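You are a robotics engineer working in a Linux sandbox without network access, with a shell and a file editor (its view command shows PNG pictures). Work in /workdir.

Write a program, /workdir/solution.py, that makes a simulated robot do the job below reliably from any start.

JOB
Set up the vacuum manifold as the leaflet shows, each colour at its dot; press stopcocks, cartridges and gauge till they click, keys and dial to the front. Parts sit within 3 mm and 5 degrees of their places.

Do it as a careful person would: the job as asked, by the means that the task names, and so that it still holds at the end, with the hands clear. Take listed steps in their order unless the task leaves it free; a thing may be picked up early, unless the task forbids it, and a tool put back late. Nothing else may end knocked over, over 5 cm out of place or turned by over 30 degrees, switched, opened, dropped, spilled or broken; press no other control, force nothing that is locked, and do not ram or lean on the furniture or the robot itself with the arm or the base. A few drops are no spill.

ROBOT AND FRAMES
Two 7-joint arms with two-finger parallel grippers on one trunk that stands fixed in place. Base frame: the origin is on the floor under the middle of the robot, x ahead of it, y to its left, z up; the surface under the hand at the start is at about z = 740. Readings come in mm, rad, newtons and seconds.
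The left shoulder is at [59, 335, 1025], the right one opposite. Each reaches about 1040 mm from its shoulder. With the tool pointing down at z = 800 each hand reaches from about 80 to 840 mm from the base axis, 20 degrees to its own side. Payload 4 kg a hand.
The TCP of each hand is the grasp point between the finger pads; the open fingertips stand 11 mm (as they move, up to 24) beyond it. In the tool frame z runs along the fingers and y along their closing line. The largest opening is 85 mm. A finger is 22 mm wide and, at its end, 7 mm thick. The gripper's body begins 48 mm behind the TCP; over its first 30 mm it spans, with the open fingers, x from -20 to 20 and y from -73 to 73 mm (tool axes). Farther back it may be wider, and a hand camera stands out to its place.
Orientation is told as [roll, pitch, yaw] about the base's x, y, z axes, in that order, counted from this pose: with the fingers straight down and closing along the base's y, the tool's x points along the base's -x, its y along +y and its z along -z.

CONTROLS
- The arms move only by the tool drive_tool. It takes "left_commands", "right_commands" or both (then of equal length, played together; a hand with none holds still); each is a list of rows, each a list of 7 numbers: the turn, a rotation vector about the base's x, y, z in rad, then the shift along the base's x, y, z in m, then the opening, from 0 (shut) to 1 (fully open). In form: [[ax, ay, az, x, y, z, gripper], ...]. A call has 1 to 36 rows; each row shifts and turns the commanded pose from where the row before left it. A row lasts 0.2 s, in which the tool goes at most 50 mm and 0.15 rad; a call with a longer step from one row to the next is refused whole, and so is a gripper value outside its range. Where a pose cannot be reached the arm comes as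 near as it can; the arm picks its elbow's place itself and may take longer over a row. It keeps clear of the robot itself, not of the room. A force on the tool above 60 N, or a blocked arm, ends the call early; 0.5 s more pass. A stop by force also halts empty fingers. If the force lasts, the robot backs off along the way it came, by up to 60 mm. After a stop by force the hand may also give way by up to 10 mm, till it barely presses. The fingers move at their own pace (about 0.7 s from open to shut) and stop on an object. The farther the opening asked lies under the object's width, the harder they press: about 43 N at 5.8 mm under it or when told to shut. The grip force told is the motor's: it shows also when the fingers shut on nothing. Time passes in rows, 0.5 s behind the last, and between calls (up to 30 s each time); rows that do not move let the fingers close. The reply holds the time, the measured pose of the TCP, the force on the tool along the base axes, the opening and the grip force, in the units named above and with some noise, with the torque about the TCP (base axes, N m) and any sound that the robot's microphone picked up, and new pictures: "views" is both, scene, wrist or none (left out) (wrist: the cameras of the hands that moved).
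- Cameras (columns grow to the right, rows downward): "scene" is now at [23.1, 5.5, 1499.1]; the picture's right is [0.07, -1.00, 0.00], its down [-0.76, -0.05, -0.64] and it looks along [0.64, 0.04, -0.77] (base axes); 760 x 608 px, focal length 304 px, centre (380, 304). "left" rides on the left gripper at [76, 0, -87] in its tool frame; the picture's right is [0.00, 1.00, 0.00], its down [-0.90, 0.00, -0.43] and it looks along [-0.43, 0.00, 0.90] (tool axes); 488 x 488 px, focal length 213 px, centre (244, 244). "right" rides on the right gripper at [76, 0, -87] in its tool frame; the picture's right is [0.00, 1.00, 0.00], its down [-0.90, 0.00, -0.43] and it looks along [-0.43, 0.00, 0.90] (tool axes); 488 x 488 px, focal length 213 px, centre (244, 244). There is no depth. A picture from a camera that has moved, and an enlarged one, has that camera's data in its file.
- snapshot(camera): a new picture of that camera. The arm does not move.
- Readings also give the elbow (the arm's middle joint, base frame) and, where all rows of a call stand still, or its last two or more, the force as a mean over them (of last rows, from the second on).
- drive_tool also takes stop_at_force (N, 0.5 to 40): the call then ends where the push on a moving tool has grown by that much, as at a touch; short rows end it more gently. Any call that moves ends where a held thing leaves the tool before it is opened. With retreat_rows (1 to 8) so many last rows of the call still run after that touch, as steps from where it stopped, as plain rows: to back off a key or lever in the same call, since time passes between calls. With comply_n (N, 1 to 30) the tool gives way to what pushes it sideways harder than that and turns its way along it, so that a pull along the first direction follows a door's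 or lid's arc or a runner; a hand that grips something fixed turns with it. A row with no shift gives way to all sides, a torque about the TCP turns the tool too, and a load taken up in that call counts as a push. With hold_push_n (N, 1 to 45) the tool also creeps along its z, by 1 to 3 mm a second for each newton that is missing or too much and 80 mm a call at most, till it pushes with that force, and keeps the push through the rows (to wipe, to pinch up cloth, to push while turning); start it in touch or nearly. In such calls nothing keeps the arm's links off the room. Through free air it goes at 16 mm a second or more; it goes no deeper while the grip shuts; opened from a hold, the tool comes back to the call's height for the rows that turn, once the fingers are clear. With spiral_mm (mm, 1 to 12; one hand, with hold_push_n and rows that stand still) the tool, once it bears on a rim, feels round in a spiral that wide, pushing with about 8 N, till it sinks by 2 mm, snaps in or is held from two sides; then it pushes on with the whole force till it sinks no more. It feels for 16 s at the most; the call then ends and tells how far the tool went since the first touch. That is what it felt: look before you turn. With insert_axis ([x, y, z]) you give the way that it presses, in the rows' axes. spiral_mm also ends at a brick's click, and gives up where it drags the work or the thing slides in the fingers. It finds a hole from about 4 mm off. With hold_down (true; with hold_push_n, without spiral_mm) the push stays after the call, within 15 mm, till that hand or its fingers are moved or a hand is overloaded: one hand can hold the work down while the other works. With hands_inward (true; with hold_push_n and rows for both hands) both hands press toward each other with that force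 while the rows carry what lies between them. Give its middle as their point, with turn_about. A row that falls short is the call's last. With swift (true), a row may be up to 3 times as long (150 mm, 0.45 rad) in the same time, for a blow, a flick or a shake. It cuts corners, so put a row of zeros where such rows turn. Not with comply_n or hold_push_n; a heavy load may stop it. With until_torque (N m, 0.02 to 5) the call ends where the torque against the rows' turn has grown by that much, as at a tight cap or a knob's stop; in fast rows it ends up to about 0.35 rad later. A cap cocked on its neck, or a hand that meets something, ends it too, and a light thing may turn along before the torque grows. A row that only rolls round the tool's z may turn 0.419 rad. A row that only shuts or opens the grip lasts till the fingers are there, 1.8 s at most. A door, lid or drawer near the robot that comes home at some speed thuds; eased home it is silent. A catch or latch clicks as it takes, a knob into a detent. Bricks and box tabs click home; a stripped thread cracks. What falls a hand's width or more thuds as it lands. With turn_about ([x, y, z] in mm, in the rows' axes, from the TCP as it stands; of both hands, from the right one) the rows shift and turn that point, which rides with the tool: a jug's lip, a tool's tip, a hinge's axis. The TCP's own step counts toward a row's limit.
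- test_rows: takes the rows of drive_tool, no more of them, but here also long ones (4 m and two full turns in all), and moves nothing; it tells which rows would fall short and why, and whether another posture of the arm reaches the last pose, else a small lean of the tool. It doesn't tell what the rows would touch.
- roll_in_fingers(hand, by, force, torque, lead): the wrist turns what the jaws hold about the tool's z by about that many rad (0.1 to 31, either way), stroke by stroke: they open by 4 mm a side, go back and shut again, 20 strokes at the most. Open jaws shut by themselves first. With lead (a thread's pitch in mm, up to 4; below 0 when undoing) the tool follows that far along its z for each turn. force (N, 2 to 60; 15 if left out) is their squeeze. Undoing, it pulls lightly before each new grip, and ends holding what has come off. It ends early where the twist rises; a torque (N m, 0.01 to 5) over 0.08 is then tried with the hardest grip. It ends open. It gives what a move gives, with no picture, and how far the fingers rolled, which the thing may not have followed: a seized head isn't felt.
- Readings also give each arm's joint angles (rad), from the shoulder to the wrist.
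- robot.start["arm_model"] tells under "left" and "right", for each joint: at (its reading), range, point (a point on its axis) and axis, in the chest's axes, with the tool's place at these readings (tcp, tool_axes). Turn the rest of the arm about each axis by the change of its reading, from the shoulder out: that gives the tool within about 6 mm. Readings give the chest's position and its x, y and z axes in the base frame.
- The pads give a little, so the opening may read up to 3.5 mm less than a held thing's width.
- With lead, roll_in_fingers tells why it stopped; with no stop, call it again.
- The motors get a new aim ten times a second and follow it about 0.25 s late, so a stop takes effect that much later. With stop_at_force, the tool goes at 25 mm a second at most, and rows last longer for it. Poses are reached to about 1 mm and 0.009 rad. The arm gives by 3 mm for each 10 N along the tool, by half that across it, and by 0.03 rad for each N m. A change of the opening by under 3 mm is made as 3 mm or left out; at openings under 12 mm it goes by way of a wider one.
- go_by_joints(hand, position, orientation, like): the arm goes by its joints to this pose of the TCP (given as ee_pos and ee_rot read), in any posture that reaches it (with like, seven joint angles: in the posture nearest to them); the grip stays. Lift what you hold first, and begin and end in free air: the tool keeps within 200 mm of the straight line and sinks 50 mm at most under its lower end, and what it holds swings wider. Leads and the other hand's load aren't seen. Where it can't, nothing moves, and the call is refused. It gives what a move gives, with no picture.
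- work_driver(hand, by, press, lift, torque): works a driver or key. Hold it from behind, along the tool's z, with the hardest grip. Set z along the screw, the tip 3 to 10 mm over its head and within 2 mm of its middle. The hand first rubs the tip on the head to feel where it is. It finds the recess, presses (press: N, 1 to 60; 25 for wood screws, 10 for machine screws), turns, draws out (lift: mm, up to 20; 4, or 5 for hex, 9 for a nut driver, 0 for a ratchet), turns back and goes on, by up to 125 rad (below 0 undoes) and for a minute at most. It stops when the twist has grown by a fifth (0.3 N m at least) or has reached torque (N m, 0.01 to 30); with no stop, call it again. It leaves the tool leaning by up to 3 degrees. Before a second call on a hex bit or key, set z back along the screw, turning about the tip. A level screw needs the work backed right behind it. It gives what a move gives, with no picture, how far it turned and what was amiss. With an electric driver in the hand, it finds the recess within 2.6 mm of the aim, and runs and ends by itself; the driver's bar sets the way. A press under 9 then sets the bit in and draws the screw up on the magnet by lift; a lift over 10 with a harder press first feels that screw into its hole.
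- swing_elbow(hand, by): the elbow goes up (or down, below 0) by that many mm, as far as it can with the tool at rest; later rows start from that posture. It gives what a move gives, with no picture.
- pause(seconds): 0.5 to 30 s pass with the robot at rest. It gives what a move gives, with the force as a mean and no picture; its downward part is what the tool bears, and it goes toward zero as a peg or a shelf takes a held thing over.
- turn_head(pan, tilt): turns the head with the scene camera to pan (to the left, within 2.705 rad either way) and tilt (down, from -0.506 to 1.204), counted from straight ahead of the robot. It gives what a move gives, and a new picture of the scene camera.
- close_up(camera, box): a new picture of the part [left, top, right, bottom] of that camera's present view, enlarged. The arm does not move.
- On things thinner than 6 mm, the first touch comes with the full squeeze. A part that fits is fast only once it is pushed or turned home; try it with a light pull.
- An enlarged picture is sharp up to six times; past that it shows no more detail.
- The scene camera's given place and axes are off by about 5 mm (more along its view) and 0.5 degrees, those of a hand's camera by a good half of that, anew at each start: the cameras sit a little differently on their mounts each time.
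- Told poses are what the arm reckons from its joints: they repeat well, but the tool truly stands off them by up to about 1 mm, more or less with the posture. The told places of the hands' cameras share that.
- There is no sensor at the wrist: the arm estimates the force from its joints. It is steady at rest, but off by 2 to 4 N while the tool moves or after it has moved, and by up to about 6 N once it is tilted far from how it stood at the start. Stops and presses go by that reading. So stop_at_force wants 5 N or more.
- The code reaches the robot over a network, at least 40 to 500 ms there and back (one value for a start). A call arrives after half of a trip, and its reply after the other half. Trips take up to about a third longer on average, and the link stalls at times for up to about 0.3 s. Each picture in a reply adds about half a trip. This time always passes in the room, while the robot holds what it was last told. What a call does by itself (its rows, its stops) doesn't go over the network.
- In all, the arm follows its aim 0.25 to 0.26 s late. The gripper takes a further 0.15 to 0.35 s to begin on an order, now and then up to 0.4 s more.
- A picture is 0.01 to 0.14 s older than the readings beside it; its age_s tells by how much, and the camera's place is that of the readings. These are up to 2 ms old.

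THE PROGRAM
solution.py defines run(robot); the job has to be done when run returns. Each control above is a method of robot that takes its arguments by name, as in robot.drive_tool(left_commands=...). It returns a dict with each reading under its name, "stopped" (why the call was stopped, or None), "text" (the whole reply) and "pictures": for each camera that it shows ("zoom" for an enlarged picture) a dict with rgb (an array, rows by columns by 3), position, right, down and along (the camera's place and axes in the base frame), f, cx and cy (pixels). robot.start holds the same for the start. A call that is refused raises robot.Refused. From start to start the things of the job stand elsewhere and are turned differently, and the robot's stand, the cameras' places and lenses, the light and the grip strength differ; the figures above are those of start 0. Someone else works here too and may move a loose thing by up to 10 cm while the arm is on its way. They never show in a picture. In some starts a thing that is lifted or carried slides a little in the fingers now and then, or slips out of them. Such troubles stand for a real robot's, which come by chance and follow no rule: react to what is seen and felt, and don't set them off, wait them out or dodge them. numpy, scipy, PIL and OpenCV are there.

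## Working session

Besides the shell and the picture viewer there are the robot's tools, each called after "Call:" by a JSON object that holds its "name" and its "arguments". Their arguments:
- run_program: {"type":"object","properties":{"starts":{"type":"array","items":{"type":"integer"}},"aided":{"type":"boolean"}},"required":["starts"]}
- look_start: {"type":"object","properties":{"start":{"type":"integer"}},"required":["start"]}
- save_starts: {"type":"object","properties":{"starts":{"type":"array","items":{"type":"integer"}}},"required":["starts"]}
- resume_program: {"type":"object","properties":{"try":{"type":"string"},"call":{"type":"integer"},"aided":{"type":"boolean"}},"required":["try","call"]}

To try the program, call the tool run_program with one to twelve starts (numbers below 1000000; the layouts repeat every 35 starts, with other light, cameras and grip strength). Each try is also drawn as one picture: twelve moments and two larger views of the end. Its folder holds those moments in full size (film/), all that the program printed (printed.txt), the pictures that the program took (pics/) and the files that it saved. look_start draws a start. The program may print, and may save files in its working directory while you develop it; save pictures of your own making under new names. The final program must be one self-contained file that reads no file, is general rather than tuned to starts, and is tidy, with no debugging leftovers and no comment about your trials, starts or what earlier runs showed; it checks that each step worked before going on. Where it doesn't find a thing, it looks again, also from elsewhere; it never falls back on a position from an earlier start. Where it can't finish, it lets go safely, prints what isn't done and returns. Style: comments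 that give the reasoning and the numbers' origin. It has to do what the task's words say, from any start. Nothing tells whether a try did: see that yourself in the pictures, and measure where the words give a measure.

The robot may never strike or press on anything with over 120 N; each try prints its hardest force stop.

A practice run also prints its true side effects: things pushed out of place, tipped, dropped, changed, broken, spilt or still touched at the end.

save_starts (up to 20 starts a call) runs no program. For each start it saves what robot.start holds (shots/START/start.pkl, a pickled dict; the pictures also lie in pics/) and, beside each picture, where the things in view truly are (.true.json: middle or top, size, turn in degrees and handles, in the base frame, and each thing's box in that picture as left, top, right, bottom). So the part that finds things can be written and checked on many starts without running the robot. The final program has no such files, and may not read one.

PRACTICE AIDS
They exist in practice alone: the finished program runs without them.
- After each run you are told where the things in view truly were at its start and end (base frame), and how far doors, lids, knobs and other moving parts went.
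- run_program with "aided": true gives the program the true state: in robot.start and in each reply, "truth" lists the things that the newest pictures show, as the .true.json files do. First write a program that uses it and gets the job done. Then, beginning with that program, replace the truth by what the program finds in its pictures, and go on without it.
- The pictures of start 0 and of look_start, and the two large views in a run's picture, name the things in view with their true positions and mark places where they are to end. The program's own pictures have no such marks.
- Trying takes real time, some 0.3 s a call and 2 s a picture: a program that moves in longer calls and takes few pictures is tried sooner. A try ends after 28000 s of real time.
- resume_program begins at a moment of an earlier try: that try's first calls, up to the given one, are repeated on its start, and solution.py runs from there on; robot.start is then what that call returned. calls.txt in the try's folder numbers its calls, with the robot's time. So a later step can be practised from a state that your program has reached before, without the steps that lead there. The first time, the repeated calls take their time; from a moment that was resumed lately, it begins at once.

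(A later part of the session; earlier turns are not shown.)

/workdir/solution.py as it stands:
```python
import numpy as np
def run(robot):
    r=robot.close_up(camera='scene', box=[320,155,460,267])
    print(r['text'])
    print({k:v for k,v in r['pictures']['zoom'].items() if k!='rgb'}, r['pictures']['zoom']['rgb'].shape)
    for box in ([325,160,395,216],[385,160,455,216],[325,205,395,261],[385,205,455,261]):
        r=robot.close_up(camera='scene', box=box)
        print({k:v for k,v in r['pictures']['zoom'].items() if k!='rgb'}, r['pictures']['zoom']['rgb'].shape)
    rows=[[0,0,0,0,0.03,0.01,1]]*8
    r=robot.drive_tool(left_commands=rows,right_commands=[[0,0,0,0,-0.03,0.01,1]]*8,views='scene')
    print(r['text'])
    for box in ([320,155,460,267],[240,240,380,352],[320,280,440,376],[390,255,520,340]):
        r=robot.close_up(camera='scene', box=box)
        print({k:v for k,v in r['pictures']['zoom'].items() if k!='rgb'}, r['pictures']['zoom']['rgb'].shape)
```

View /tmp/m1.png

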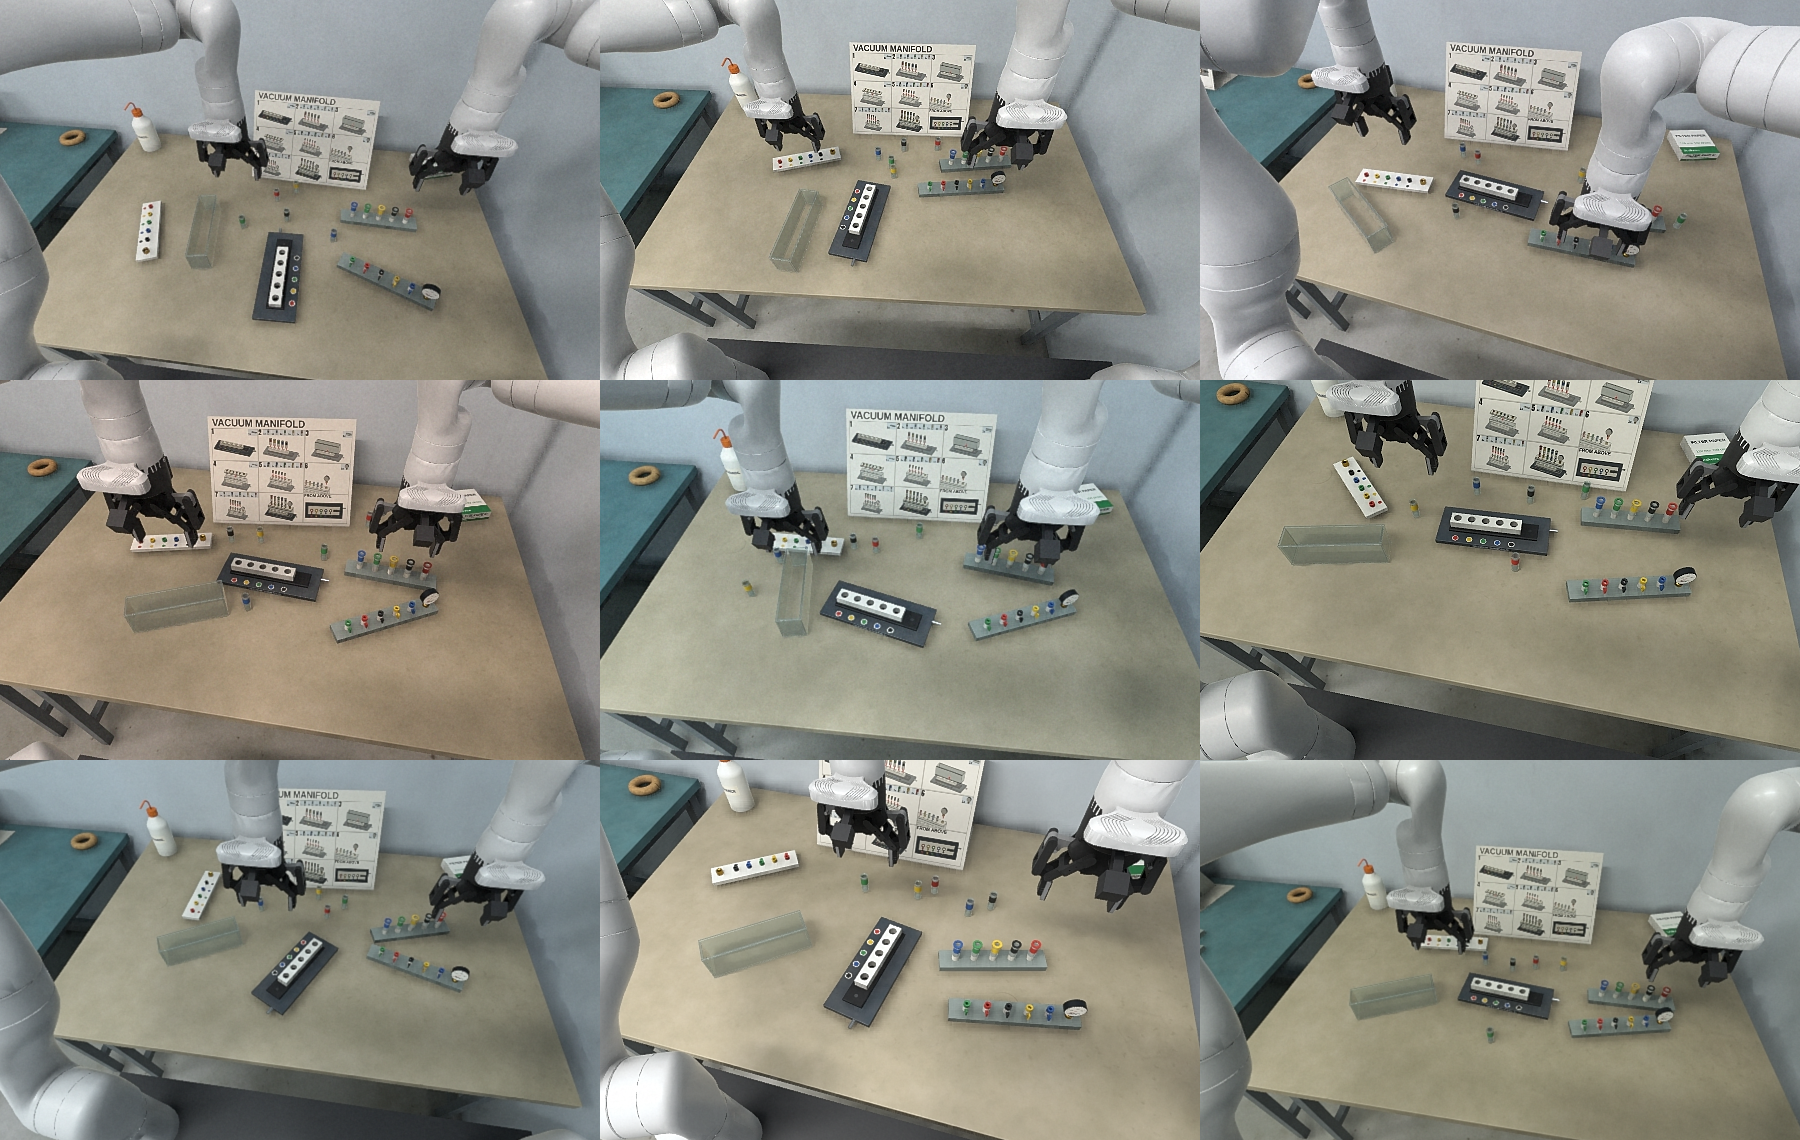

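View /tmp/m2.png

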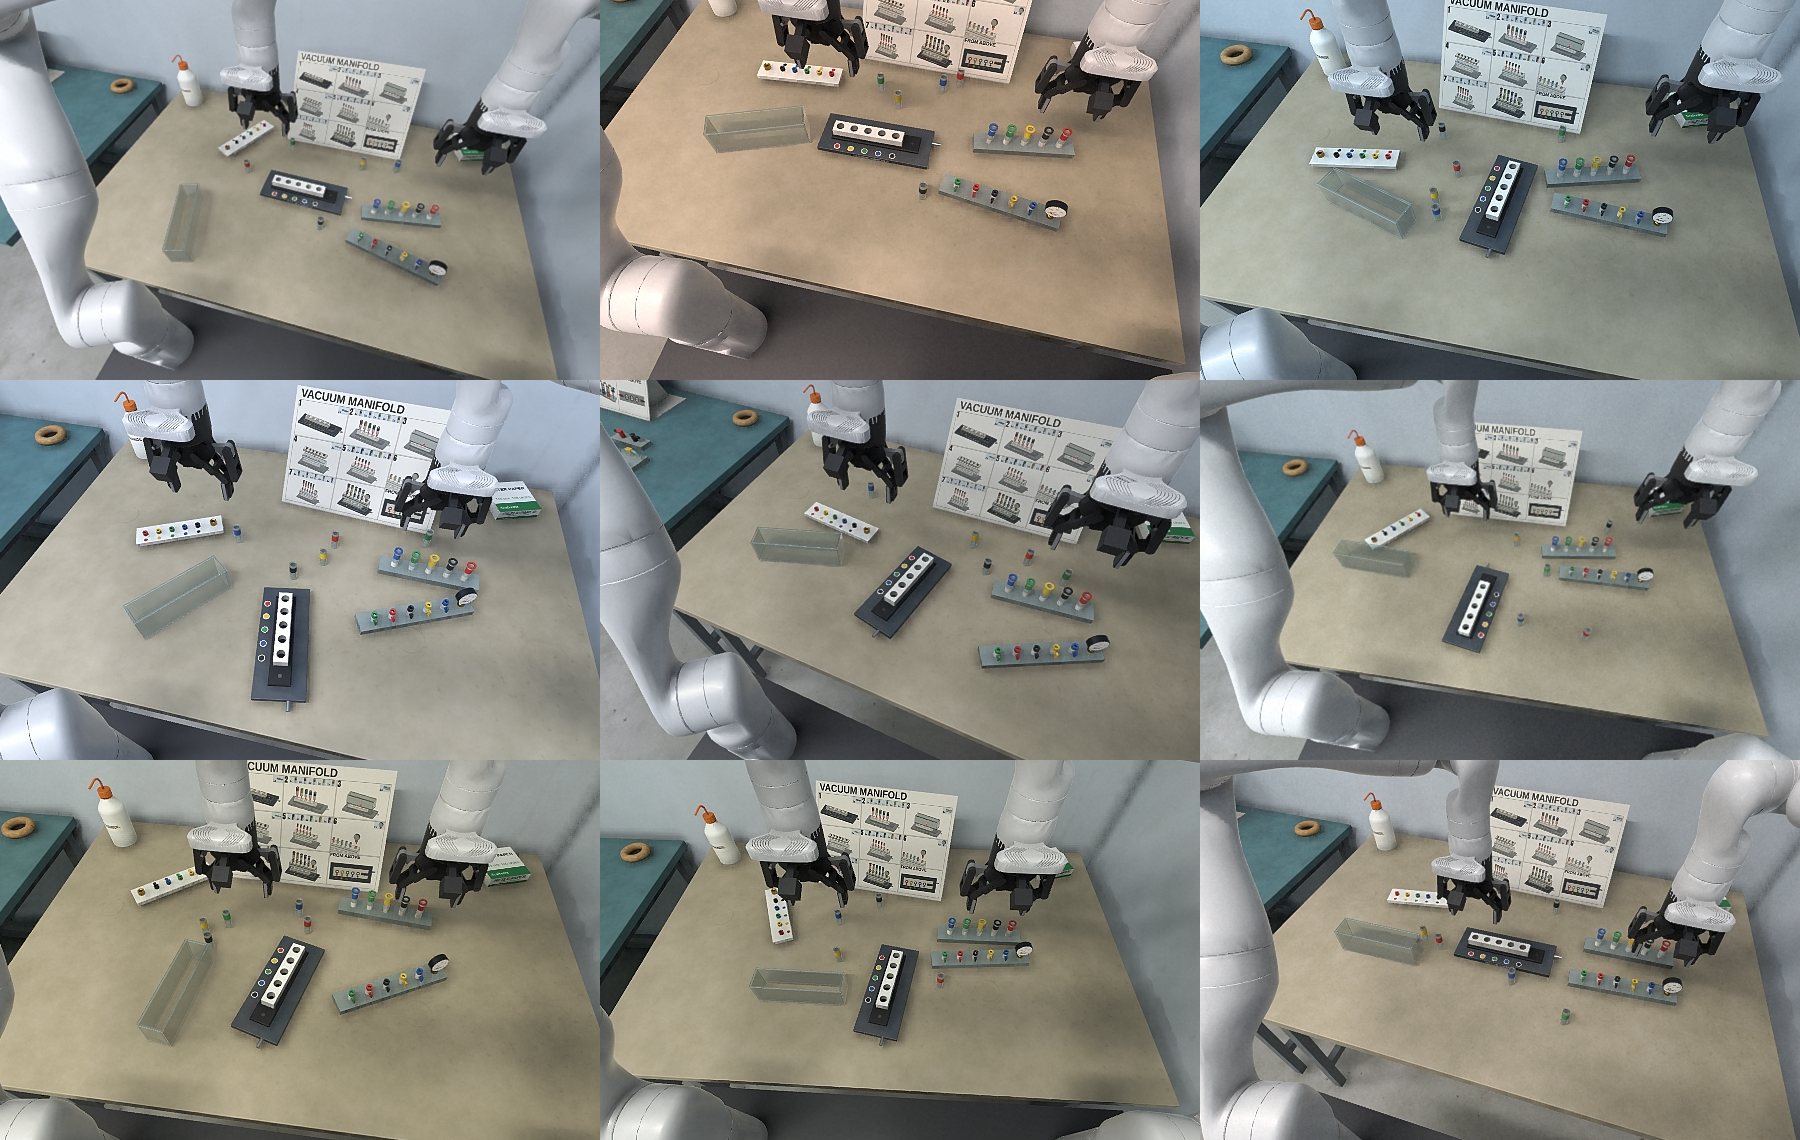

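```bash
mkdir -p /workdir/dev; cd /workdir; cat > dev/base0.py <<'EOF'
import numpy as np, pickle, time, os
from scipy.spatial.transform import Rotation as Rot
R0=np.diag([-1.,1,-1])
def rz(a): return Rot.from_rotvec([0,0,a]).as_matrix()
def ry(a): return Rot.from_rotvec([0,a,0]).as_matrix()
def rx(a): return Rot.from_rotvec([a,0,0]).as_matrix()
def toolR(yaw,tilt=0.): return rz(yaw)@ry(tilt)@R0
class X:
    def __init__(s,robot):
        s.r=robot; s.last=robot.start; s.log=[]; s.grip={h:min(1,s.last[h+'_grip_width']/85) for h in('left','right')}
    def call(s,name,**k):
        r=getattr(s.r,name)(**k)
        if 'left_ee_pos' in r: s.last=r
        s.log.append((name,k,{a:b for a,b in r.items()}))
        return r
    def pose(s,h): return np.array(s.last[h+'_ee_pos']),Rot.from_euler('xyz',s.last[h+'_ee_rot']).as_matrix()@R0
    def move(s,h,p,R=None,grip=None,step=40,extra=0,**k):
        p0,Ra=s.pose(h)
        if grip is not None: s.grip[h]=grip
        w=np.zeros(3) if R is None else Rot.from_matrix(R@Ra.T).as_rotvec()
        w=w+np.array([0,0,extra])
        d=np.array(p,float)-p0
        n=int(max(1,np.ceil(np.linalg.norm(d)/step),np.ceil(np.linalg.norm(w)/0.14)))
        rows=[[*(w/n),*(d/n/1000),s.grip[h]]]*n
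        for i in range(0,n,36):
            r=s.call('drive_tool',**{h+'_commands':rows[i:i+36]},views='none',**k)
        print(h,'to',np.round(p,1),'at',r[h+'_ee_pos'],r[h+'_ee_rot'],'F',r[h+'_contact_force'],'w',r[h+'_grip_width'],r[h+'_grip_force'],'q',r[h+'_joint angles'],r['stopped'],'t',r['clock'])
        return r
    def cam(s,h):
        if h=='scene':
            c=s.r.start['pictures']['scene']; return c
        p,R=s.pose(h)
        return dict(position=p+R@[76,0,-87],right=R@[0,1,0],down=R@[-.902,0,-.431],along=R@[-.431,0,.902],f=212.7,cx=244,cy=244)
    def zoom(s,h,P,z):
        c=s.cam(h); d=np.array(P)-c['position']
        u=c['cx']+c['f']*(d@c['right'])/(d@c['along']); v=c['cy']+c['f']*(d@c['down'])/(d@c['along'])
        W,H=c['cx']*2,c['cy']*2
        w,hh=W/z,H/z
        l=np.clip(u-w/2,0,W-w);t=np.clip(v-hh/2,0,H-hh)
        return s.call('close_up',camera=h,box=[int(l),int(t),int(l)+int(w),int(t)+int(hh)])
    def view(s,h,P,yaw,dist,z,tilt=0.,off=0.):
        "camera looks at P"
        R=toolR(yaw,tilt)
        a=R@ry(off)@[-.431,0,.902]
        p=np.array(P)-dist*a-R@[76,0,-87]
        s.move(h,p,R); s.move(h,p,R)
        return s.zoom(h,P,z)
    def save(s,n='log.pkl'): pickle.dump(s.log,open(n,'wb'))
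EOF
cat dev/base0.py > solution.py; cat >> solution.py <<'EOF'
def run(robot):
    x=X(robot)
    print(os.getcwd(),os.listdir('.'),os.cpu_count())
    try:
        x.move('right',[450,-400,1050])
        B=[551,89,770]
        for yaw,tilt,d in ((0,0,260),(-.8,0,260),(-1.6,0,260),(-2.4,0,260),(-3.1,0,260),(-1.6,.3,260),(0,-.3,260),(0,.3,260)):
            r=x.view('left',B,yaw,d,1.6,tilt)
        print(r['text']); print(r.keys()); print(r.get('truth'))
        x.view('left',[534,310,780],0,260,2)
        x.view('left',[534,310,780],-.6,260,2,-.4)
        x.view('left',[534,310,780],-1.6,260,2)
        x.view('left',[776,379,755],0,230,2,-.3)
        x.view('left',[776,379,755],-.5,230,2,-.5)
        x.move('left',[450,450,1050],toolR(0))
        for P in ([602,-95,770],[589,-262,780],[702,-261,790]):
            x.view('right',P,0,200,5)
            x.view('right',P,0,200,5,-.5)
            x.view('right',P,1.0,200,5,0)
        x.view('right',[600,-150,770],0,260,1.7)
        x.view('right',[700,-260,790],0,260,2)
        x.view('right',[768,-178,770],0.3,200,5,-.4)
    finally:
        x.save()
EOF
```

```text
(no output)
```

Call:
{"name": "run_program", "arguments": {"starts": [0], "aided": true}}

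```text
start 0: the program ran to its end; ended at 74 s after 77 calls; force stops 0; side effects: none; picture: runs/003_start0/film.png
truly, at the start (base frame, mm): manifold base middle [551.0, 89.0, 759.0], turned -172.0 degrees; red catch vial middle [768.0, -178.0, 766.0], turned -8.0 degrees; yellow catch vial middle [843.0, 216.0, 766.0], turned -2.0 degrees; green catch vial middle [815.0, -82.0, 766.0], turned -72.0 degrees; blue catch vial middle [746.0, 172.0, 766.0], turned -84.0 degrees; black catch vial middle [768.0, 107.0, 766.0], turned 121.0 degrees; glass chamber middle [534.0, 310.0, 775.0], turned -118.0 degrees; manifold top plate middle [776.0, 379.0, 754.0], turned 77.0 degrees; red luer stopcock middle [602.0, -95.0, 765.0], turned -95.0 degrees; red silica cartridge middle [697.0, -345.0, 780.0], turned -94.0 degrees; yellow luer stopcock middle [595.0, -179.0, 765.0], turned -95.0 degrees; yellow silica cartridge middle [702.0, -261.0, 780.0], turned -94.0 degrees; green luer stopcock middle [606.0, -54.0, 765.0], turned -95.0 degrees; green silica cartridge middle [705.0, -219.0, 780.0], turned -94.0 degrees; blue luer stopcock middle [592.0, -221.0, 765.0], turned -95.0 degrees; blue silica cartridge middle [707.0, -177.0, 780.0], turned -94.0 degrees
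truly, at the end (base frame, mm): manifold base middle [551.0, 89.0, 759.0], turned -172.0 degrees; red catch vial middle [768.0, -178.0, 766.0], turned -8.0 degrees; yellow catch vial middle [843.0, 216.0, 766.0], turned -2.0 degrees; green catch vial middle [815.0, -82.0, 766.0], turned -72.0 degrees; blue catch vial middle [746.0, 172.0, 766.0], turned -84.0 degrees; black catch vial middle [768.0, 107.0, 766.0], turned 121.0 degrees; glass chamber middle [534.0, 310.0, 775.0], turned -118.0 degrees; manifold top plate middle [776.0, 379.0, 754.0], turned 77.0 degrees; red luer stopcock middle [602.0, -95.0, 765.0], turned -95.0 degrees; red silica cartridge middle [697.0, -345.0, 780.0], turned -94.0 degrees; yellow luer stopcock middle [595.0, -179.0, 765.0], turned -95.0 degrees; yellow silica cartridge middle [702.0, -261.0, 780.0], turned -94.0 degrees; green luer stopcock middle [606.0, -54.0, 765.0], turned -95.0 degrees; green silica cartridge middle [705.0, -219.0, 780.0], turned -94.0 degrees; blue luer stopcock middle [592.0, -221.0, 765.0], turned -95.0 degrees; blue silica cartridge middle [707.0, -177.0, 780.0], turned -94.0 degrees
9, 1.672, 0.916, 1.499] None t 53.2
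right to [ 583.5 -270.6  873.4] at [581.6, -270.2, 872.8] [-0.003, -0.023, 0.965] F [-1.1, -0.9, 0.6] w 85.1 0.0 q [-0.449, 1.51, -1.958, 1.475, 1.55, 1.939, 3.067] None t 56.0
right to [ 583.5 -270.6  873.4] at [581.5, -270.2, 873.1] [-0.011, -0.016, 0.965] F [-1.1, -0.3, 0.2] w 85.1 0.0 q [-0.417, 1.56, -2.039, 1.477, 1.62, 2.023, 3.06] None t 56.8
right to [ 691.8 -261.   883.4] at [692.2, -260.5, 884.1] [0.0, 0.002, 0.004] F [-1.7, -0.3, 2.2] w 85.1 0.0 q [-0.267, 1.339, -1.632, 0.904, 1.421, 1.763, 2.487] None t 58.9
right to [ 691.8 -261.   883.4] at [691.3, -261.6, 882.5] [0.0, 0.0, -0.004] F [-2.3, -1.0, 1.4] w 85.1 0.0 q [-0.274, 1.339, -1.63, 0.915, 1.421, 1.758, 2.475] None t 59.6
right to [ 648.3 -261.   867.1] at [648.7, -260.8, 867.7] [0.002, -0.506, 0.004] F [-1.1, -0.5, 2.2] w 85.1 0.1 q [-0.567, 1.332, -1.632, 1.796, 1.806, 1.414, 1.873] None t 61.2
right to [ 648.3 -261.   867.1] at [647.3, -260.8, 866.3] [0.0, -0.494, -0.003] F [-1.7, -1.0, 2.0] w 85.1 0.0 q [-0.562, 1.332, -1.63, 1.785, 1.794, 1.421, 1.871] None t 62.0
right to [ 696.5 -269.6  883.4] at [682.6, -268.3, 877.9] [-0.051, -0.133, 0.731] F [-0.7, 0.5, 1.4] w 85.1 0.0 q [-0.387, 1.468, -1.894, 1.197, 1.656, 1.78, 3.063] None t 64.3
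right to [ 696.5 -269.6  883.4] at [682.7, -268.6, 878.3] [-0.052, -0.135, 0.729] F [-0.8, 0.5, 1.3] w 85.1 0.1 q [-0.387, 1.468, -1.894, 1.199, 1.656, 1.78, 3.061] None t 65.1
right to [ 563.9 -150.   917.5] at [564.4, -149.7, 916.8] [-0.004, -0.002, 0.0] F [-1.2, -0.4, 1.7] w 85.1 0.0 q [-0.23, 1.243, -1.679, 1.347, 1.272, 1.745, 1.981] None t 67.0
right to [ 563.9 -150.   917.5] at [563.1, -149.9, 918.5] [0.009, 0.002, 0.002] F [-1.3, -0.4, 1.9] w 85.1 0.0 q [-0.239, 1.243, -1.686, 1.351, 1.267, 1.742, 1.984] None t 67.8
right to [ 663.9 -260.   937.5] at [664.2, -259.4, 936.9] [-0.004, 0.0, -0.003] F [-2.6, -0.9, 1.1] w 85.1 0.0 q [-0.3, 1.23, -1.609, 0.972, 1.309, 1.792, 2.433] None t 70.0
right to [ 663.9 -260.   937.5] at [664.5, -260.6, 937.8] [-0.004, 0.0, -0.003] F [-2.1, -1.0, 0.9] w 85.1 0.1 q [-0.302, 1.229, -1.609, 0.97, 1.307, 1.794, 2.435] None t 71.5
right to [ 724.3 -191.5  852.1] at [723.7, -191.8, 852.8] [0.002, -0.398, 0.3] F [0.8, -1.1, -0.1] w 85.1 0.0 q [-0.374, 1.363, -1.573, 1.356, 1.625, 1.309, 2.426] None t 73.0
right to [ 724.3 -191.5  852.1] at [724.6, -191.1, 851.2] [0.007, -0.4, 0.299] F [0.4, -0.9, -0.1] w 85.1 0.0 q [-0.374, 1.375, -1.587, 1.354, 1.637, 1.316, 2.428] None t 73.8
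```

```bash
cd /workdir; ls runs/003_start0; cut -c1-260 runs/003_start0/printed.txt | head -75; cat > dev/mont.py <<'EOF'
import sys,glob,numpy as np
from PIL import Image,ImageDraw
def mont(files,out,cols=4,size=None):
    ims=[Image.open(f).convert('RGB') for f in files]
    w=max(i.width for i in ims) if not size else size; h=max(i.height for i in ims) if not size else size
    rows=(len(ims)+cols-1)//cols
    M=Image.new('RGB',(w*cols,h*rows))
    for k,(i,f) in enumerate(zip(ims,files)):
        if size: i.thumbnail((size,size))
        ImageDraw.Draw(i).text((3,3),f.split('/')[-1][:-4],fill=(255,0,255))
        M.paste(i,(k%cols*w,k//cols*h))
    M.save(out)
if __name__=='__main__':
    d=sys.argv[1]; a,b=int(sys.argv[2]),int(sys.argv[3])
    fs=[f for f in sorted(glob.glob(d+'/pics/*.png')) if a<=int(f.split('/')[-1].split('_')[0])<=b]
    mont(fs,sys.argv[4] if len(sys.argv)>4 else '/tmp/m.png',int(sys.argv[5]) if len(sys.argv)>5 else 4,int(sys.argv[6]) if len(sys.argv)>6 else None)
EOF
python3 dev/mont.py runs/003_start0 1 13 /tmp/m1.png; python3 dev/mont.py runs/003_start0 14 26 /tmp/m2.png
```

```text
calls.txt
film
film.png
log.pkl
pics
printed.txt
solution.py
/workdir/runs/003_start0 ['.link', 'solution.py', 'printed.txt', 'pics'] 2
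right to [ 450 -400 1050] at [450.0, -399.9, 1050.2] [0.003, -0.004, 0.0] F [-2.9, 1.1, 0.1] w 85.1 0.0 q [-0.988, 0.442, -1.194, 1.574, 0.412, 1.405, 2.902] None t 1.6
left to [514.9  89.  917.5] at [515.0, 88.4, 917.0] [0.002, 0.002, 0.0] F [1.1, 1.0, 0.1] w 85.1 0.1 q [0.112, 0.698, -0.661, 1.436, 0.445, 1.162, 2.304] None t 2.7
left to [514.9  89.  917.5] at [514.3, 89.3, 918.6] [0.0, 0.0, -0.002] F [0.7, 0.3, -0.3] w 85.1 0.1 q [0.106, 0.693, -0.665, 1.44, 0.443, 1.161, 2.307] None t 3.5
left to [525.9 114.9 917.5] at [526.4, 115.5, 917.2] [-0.003, -0.004, -0.799] F [2.8, 0.2, 0.4] w 85.1 0.1 q [-0.072, 0.782, -0.925, 1.443, 0.635, 1.229, 3.016] None t 5.4
left to [525.9 114.9 917.5] at [525.7, 114.9, 917.2] [-0.003, -0.004, -0.797] F [3.0, 0.1, 0.6] w 85.1 0.1 q [-0.08, 0.794, -0.958, 1.443, 0.661, 1.243, 2.993] None t 6.2
left to [552.1 125.  917.5] at [539.8, 120.5, 917.2] [0.002, 0.002, -1.246] F [1.9, 1.3, 0.2] w 85.1 0.0 q [-0.105, 1.459, -2.035, 1.398, 1.534, 2.049, 3.06] None t 8.2
left to [552.1 125.  917.5] at [538.6, 120.1, 917.4] [0.007, 0.002, -1.253] F [1.0, 1.9, -0.1] w 85.1 0.1 q [-0.106, 1.457, -2.033, 1.407, 1.534, 2.046, 3.06] None t 9.0
left to [577.6 113.4 917.5] at [537.9, 120.2, 917.5] [0.007, 0.002, -1.253] F [0.7, 2.1, -0.2] w 85.1 0.1 q [-0.106, 1.457, -2.033, 1.41, 1.532, 2.046, 3.056] None t 9.9
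left to [577.6 113.4 917.5] at [536.7, 120.2, 917.4] [0.007, 0.002, -1.261] F [0.9, 1.8, 0.0] w 85.1 0.1 q [-0.106, 1.457, -2.033, 1.414, 1.531, 2.046, 3.061] None t 10.7
left to [587.   90.5 917.5] at [536.7, 120.2, 917.4] [0.007, 0.002, -1.261] F [0.7, 2.0, 0.0] w 85.1 0.0 q [-0.106, 1.457, -2.033, 1.414, 1.531, 2.046, 3.061] None t 11.6
left to [587.   90.5 917.5] at [535.0, 119.5, 917.3] [0.016, 0.0, -1.271] F [1.5, 1.3, -0.1] w 85.1 0.0 q [-0.108, 1.457, -2.032, 1.429, 1.532, 2.044, 3.06] None t 12.3
left to [550.7  79.9 921.6] at [535.2, 118.2, 917.1] [0.016, 0.0, -1.271] F [1.3, 1.4, -0.3] w 85.1 0.0 q [-0.105, 1.457, -2.032, 1.426, 1.532, 2.042, 3.06] None t 13.2
left to [550.7  79.9 921.6] at [534.1, 117.7, 917.5] [0.017, 0.005, -1.276] F [2.1, 1.1, -0.2] w 85.1 0.0 q [-0.101, 1.454, -2.028, 1.426, 1.531, 2.046, 3.06] None t 14.0
left to [473.   89.  900.3] at [473.3, 89.4, 900.1] [0.0, -0.297, 0.003] F [1.4, 1.0, 1.1] w 85.1 0.0 q [-0.145, 1.182, -1.696, 1.868, 1.456, 1.623, 1.398] None t 16.7
left to [473.   89.  900.3] at [472.7, 88.1, 899.9] [0.0, -0.297, 0.002] F [1.6, 0.9, 1.1] w 85.1 0.1 q [-0.141, 1.182, -1.696, 1.868, 1.456, 1.623, 1.398] None t 17.4
left to [560.1  89.  921.6] at [559.5, 89.1, 921.4] [-0.002, 0.302, -0.009] F [0.6, -0.4, 0.0] w 85.1 0.1 q [0.026, 1.262, -1.524, 0.852, 1.058, 1.92, 2.192] None t 19.2
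left to [560.1  89.  921.6] at [560.8, 89.7, 921.6] [0.0, 0.297, 0.002] F [0.4, 1.1, 0.5] w 85.1 0.0 q [0.024, 1.246, -1.484, 0.853, 1.026, 1.899, 2.196] None t 19.9
1.60 times; it has an f, cx and cy of its own
dict_keys(['stopped', 'text', '1.60 times; it has an f, cx and cy of its own', 'truth', 'pictures'])
[{'name': 'manifold base', 'centre': [551.0, 89.0, 759.0], 'size': [290.0, 110.0, 39.0], 'yaw': -172.0, 'tilt': 0, 'foot_top_z': [740.0, 779.0]}, {'name': 'red catch vial', 'centre': [768.0, -178.0, 766.0], 'size': [18.0, 18.0, 52.0], 'yaw': -8.0, 'tilt': 0, '
left to [497.9 310.  927.5] at [498.0, 309.6, 927.8] [-0.009, -0.007, 0.0] F [1.1, 0.4, -0.2] w 85.1 0.1 q [-0.714, 1.063, -1.63, 1.696, 1.061, 1.55, 2.145] None t 21.8
left to [497.9 310.  927.5] at [498.1, 310.0, 927.9] [0.007, 0.005, 0.002] F [1.4, 0.6, 0.1] w 85.1 0.0 q [-0.698, 1.059, -1.618, 1.682, 1.058, 1.566, 2.147] None t 22.6
left to [459.2 361.2 901.8] at [458.9, 360.7, 902.2] [0.0, -0.407, -0.599] F [1.6, -0.4, 0.5] w 85.1 0.1 q [-1.157, 1.288, -1.897, 2.152, 1.339, 1.312, 2.663] None t 24.6
left to [459.2 361.2 901.8] at [459.1, 361.4, 901.3] [0.0, -0.393, -0.6] F [1.5, -0.1, -0.2] w 85.1 0.1 q [-1.15, 1.283, -1.89, 2.145, 1.333, 1.319, 2.665] None t 25.5
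left to [535.1 346.  927.5] at [493.0, 354.2, 912.9] [0.054, -0.22, -1.059] F [0.4, -0.2, 0.3] w 85.1 0.1 q [-0.745, 1.618, -2.283, 1.88, 1.463, 2.047, 3.058] None t 27.6
left to [535.1 346.  927.5] at [493.3, 352.7, 913.2] [0.054, -0.22, -1.068] F [1.4, -0.1, 0.6] w 85.1 0.1 q [-0.744, 1.616, -2.281, 1.878, 1.461, 2.046, 3.063] None t 28.4
left to [718.3 379.  863.2] at [718.0, 379.1, 864.0] [0.0, -0.292, 0.002] F [-0.3, 0.8, 0.8] w 85.1 0.0 q [-0.588, 1.487, -1.843, 1.281, 1.756, 1.63, 2.468] None t 30.7
left to [718.3 379.  863.2] at [717.5, 379.8, 863.0] [0.0, -0.304, -0.003] F [0.0, 1.4, 2.0] w 85.1 0.1 q [-0.597, 1.492, -1.843, 1.3, 1.763, 1.621, 2.464] None t 31.4
left to [707.5 416.4 849.6] at [708.3, 415.7, 850.3] [0.003, -0.501, -0.503] F [1.0, 0.4, 1.9] w 85.1 0.2 q [-0.827, 1.628, -1.936, 1.447, 1.724, 1.426, 3.058] None t 32.9
left to [707.5 416.4 849.6] at [707.2, 416.8, 849.2] [0.004, -0.499, -0.497] F [0.6, 0.3, 1.5] w 85.1 0.1 q [-0.831, 1.628, -1.934, 1.45, 1.724, 1.426, 3.053] None t 33.8
left to [ 450  450 1050] at [449.1, 450.4, 1049.7] [-0.003, 0.002, 0.003] F [2.1, 1.8, -0.5] w 85.1 0.1 q [-1.089, 0.92, -1.824, 1.534, 0.906, 1.794, 2.529] None t 36.5
right to [591.8 -95.  863.4] at [591.9, -95.9, 863.1] [0.0, -0.002, -0.002] F [-1.3, 1.1, 2.0] w 85.1 0.1 q [0.033, 0.956, -0.831, 1.23, 0.693, 1.237, 2.279] None t 39.9
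right to [591.8 -95.  863.4] at [591.8, -94.8, 863.2] [0.0, -0.002, 0.0] F [-1.1, 0.6, 1.4] w 85.1 0.0 q [0.037, 0.956, -0.831, 1.229, 0.693, 1.237, 2.278] None t 41.4
right to [548.3 -95.  847.1] at [548.6, -94.8, 847.1] [0.002, -0.496, -0.003] F [-0.7, 0.2, 1.0] w 85.1 0.0 q [0.361, 0.62, -0.342, 1.929, 1.225, 0.499, 1.461] None t 43.1
right to [548.3 -95.  847.1] at [548.1, -94.9, 847.0] [0.0, -0.503, 0.005] F [-0.2, -0.5, 1.4] w 85.1 0.0 q [0.368, 0.616, -0.333, 1.937, 1.25, 0.489, 1.442] None t 44.3
right to [ 596.5 -103.6  863.4] at [595.5, -103.1, 862.8] [0.002, 0.004, 1.0] F [-1.9, 1.6, 1.6] w 85.1 0.0 q [-0.103, 1.225, -1.41, 1.215, 1.189, 1.552, 3.063] None t 47.0
right to [ 596.5 -103.6  863.4] at [596.9, -103.6, 863.5] [-0.002, 0.002, 0.998] F [-2.4, 0.6, 1.1] w 85.1 0.1 q [-0.103, 1.223, -1.408, 1.213, 1.19, 1.55, 3.063] None t 47.8
right to [ 578.8 -262.   873.4] at [578.5, -262.3, 873.2] [-0.002, -0.007, -0.001] F [-0.5, 0.1, 1.6] w 85.1 0.1 q [-0.473, 1.093, -1.347, 1.466, 1.073, 1.419, 2.239] None t 50.1
right to [ 578.8 -262.   873.4] at [578.7, -261.7, 873.2] [-0.002, 0.002, 0.0] F [-0.2, 0.0, 1.9] w 85.1 0.1 q [-0.468, 1.096, -1.346, 1.454, 1.068, 1.429, 2.246] None t 50.9
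right to [ 535.3 -262.   857.1] at [535.3, -262.2, 857.8] [0.0, -0.502, -0.002] F [-0.8, -1.5, 2.1] w 85.1 0.0 q [-0.593, 0.864, -1.244, 2.166, 1.684, 0.92, 1.478] None t 52.5
right to [ 535.3 -262.   857.1] at [535.3, -262.2, 856.4] [0.002, -0.494, 0.003] F [-1.2, -1.6, 1.5] w 85.1 0.1 q [-0.597, 0.869, -1.246, 2.159, 1.672, 0.916, 1.499] None t 53.2
right to [ 583.5 -270.6  873.4] at [581.6, -270.2, 872.8] [-0.003, -0.023, 0.965] F [-1.1, -0.9, 0.6] w 85.1 0.0 q [-0.449, 1.51, -1.958, 1.475, 1.55, 1.939, 3.067] None t 56.0
right to [ 583.5 -270.6  873.4] at [581.5, -270.2, 873.1] [-0.011, -0.016, 0.965] F [-1.1, -0.3, 0.2] w 85.1 0.0 q [-0.417, 1.56, -2.039, 1.477, 1.62, 2.023, 3.06] None t 56.8
right to [ 691.8 -261.   883.4] at [692.2, -260.5, 884.1] [0.0, 0.002, 0.004] F [-1.7, -0.3, 2.2] w 85.1 0.0 q [-0.267, 1.339, -1.632, 0.904, 1.421, 1.763, 2.487] None t 58.9
right to [ 691.8 -261.   883.4] at [691.3, -261.6, 882.5] [0.0, 0.0, -0.004] F [-2.3, -1.0, 1.4] w 85.1 0.0 q [-0.274, 1.339, -1.63, 0.915, 1.421, 1.758, 2.475] None t 59.6
right to [ 648.3 -261.   867.1] at [648.7, -260.8, 867.7] [0.002, -0.506, 0.004] F [-1.1, -0.5, 2.2] w 85.1 0.1 q [-0.567, 1.332, -1.632, 1.796, 1.806, 1.414, 1.873] None t 61.2
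right to [ 648.3 -261.   867.1] at [647.3, -260.8, 866.3] [0.0, -0.494, -0.003] F [-1.7, -1.0, 2.0] w 85.1 0.0 q [-0.562, 1.332, -1.63, 1.785, 1.794, 1.421, 1.871] None t 62.0
right to [ 696.5 -269.6  883.4] at [682.6, -268.3, 877.9] [-0.051, -0.133, 0.731] F [-0.7, 0.5, 1.4] w 85.1 0.0 q [-0.387, 1.468, -1.894, 1.197, 1.656, 1.78, 3.063] None t 64.3
right to [ 696.5 -269.6  883.4] at [682.7, -268.6, 878.3] [-0.052, -0.135, 0.729] F [-0.8, 0.5, 1.3] w 85.1 0.1 q [-0.387, 1.468, -1.894, 1.199, 1.656, 1.78, 3.061] None t 65.1
right to [ 563.9 -150.   917.5] at [564.4, -149.7, 916.8] [-0.004, -0.002, 0.0] F [-1.2, -0.4, 1.7] w 85.1 0.0 q [-0.23, 1.243, -1.679, 1.347, 1.272, 1.745, 1.981] None t 67.0
right to [ 563.9 -150.   917.5] at [563.1, -149.9, 918.5] [0.009, 0.002, 0.002] F [-1.3, -0.4, 1.9] w 85.1 0.0 q [-0.239, 1.243, -1.686, 1.351, 1.267, 1.742, 1.984] None t 67.8
right to [ 663.9 -260.   937.5] at [664.2, -259.4, 936.9] [-0.004, 0.0, -0.003] F [-2.6, -0.9, 1.1] w 85.1 0.0 q [-0.3, 1.23, -1.609, 0.972, 1.309, 1.792, 2.433] None t 70.0
right to [ 663.9 -260.   937.5] at [664.5, -260.6, 937.8] [-0.004, 0.0, -0.003] F [-2.1, -1.0, 0.9] w 85.1 0.1 q [-0.302, 1.229, -1.609, 0.97, 1.307, 1.794, 2.435] None t 71.5
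right to [ 724.3 -191.5  852.1] at [723.7, -191.8, 852.8] [0.002, -0.398, 0.3] F [0.8, -1.1, -0.1] w 85.1 0.0 q [-0.374, 1.363, -1.573, 1.356, 1.625, 1.309, 2.426] None t 73.0
right to [ 724.3 -191.5  852.1] at [724.6, -191.1, 851.2] [0.007, -0.4, 0.299] F [0.4, -0.9, -0.1] w 85.1 0.0 q [-0.374, 1.375, -1.587, 1.354, 1.637, 1.316, 2.428] None t 73.8
```

View /tmp/m1.png

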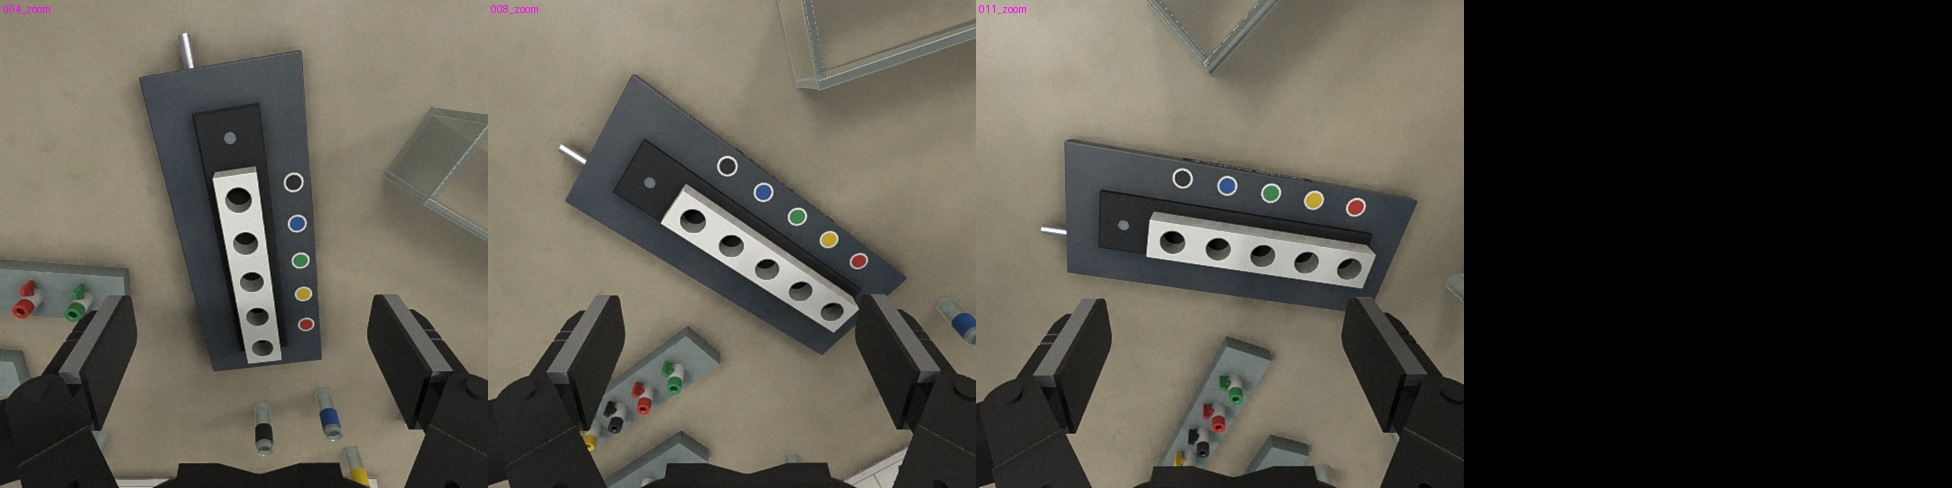

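View /tmp/m2.png

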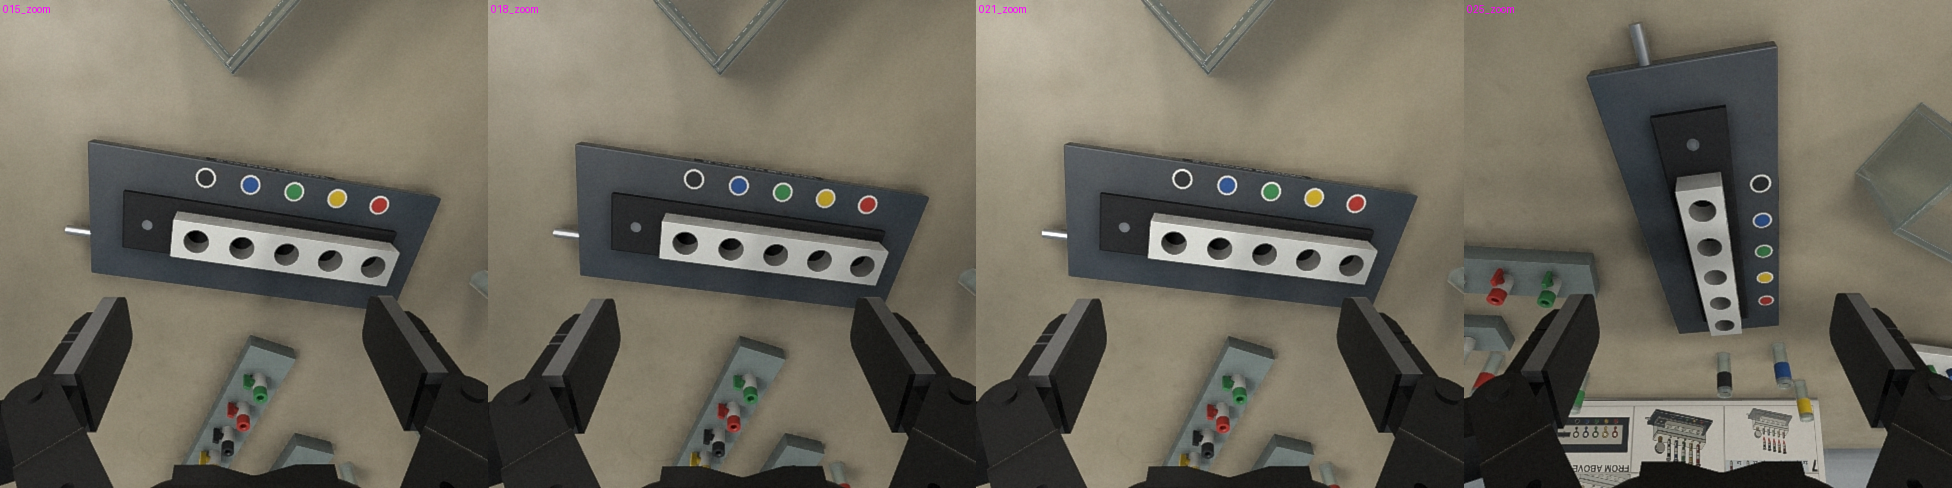

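```bash
cd /workdir; python3 dev/mont.py runs/003_start0 27 45 /tmp/m1.png 3; python3 dev/mont.py runs/003_start0 46 90 /tmp/m2.png 4; ls runs/003_start0/pics | grep png | tr '\n' ' '
```

```text
000_left.png 000_right.png 000_scene.png 004_zoom.png 008_zoom.png 011_zoom.png 015_zoom.png 018_zoom.png 021_zoom.png 025_zoom.png 028_zoom.png 032_zoom.png 035_zoom.png 039_zoom.png 042_zoom.png 046_zoom.png 051_zoom.png 054_zoom.png 058_zoom.png 061_zoom.png 065_zoom.png 068_zoom.png 072_zoom.png 075_zoom.png 079_zoom.png 082_zoom.png 086_zoom.png 089_zoom.png 
```

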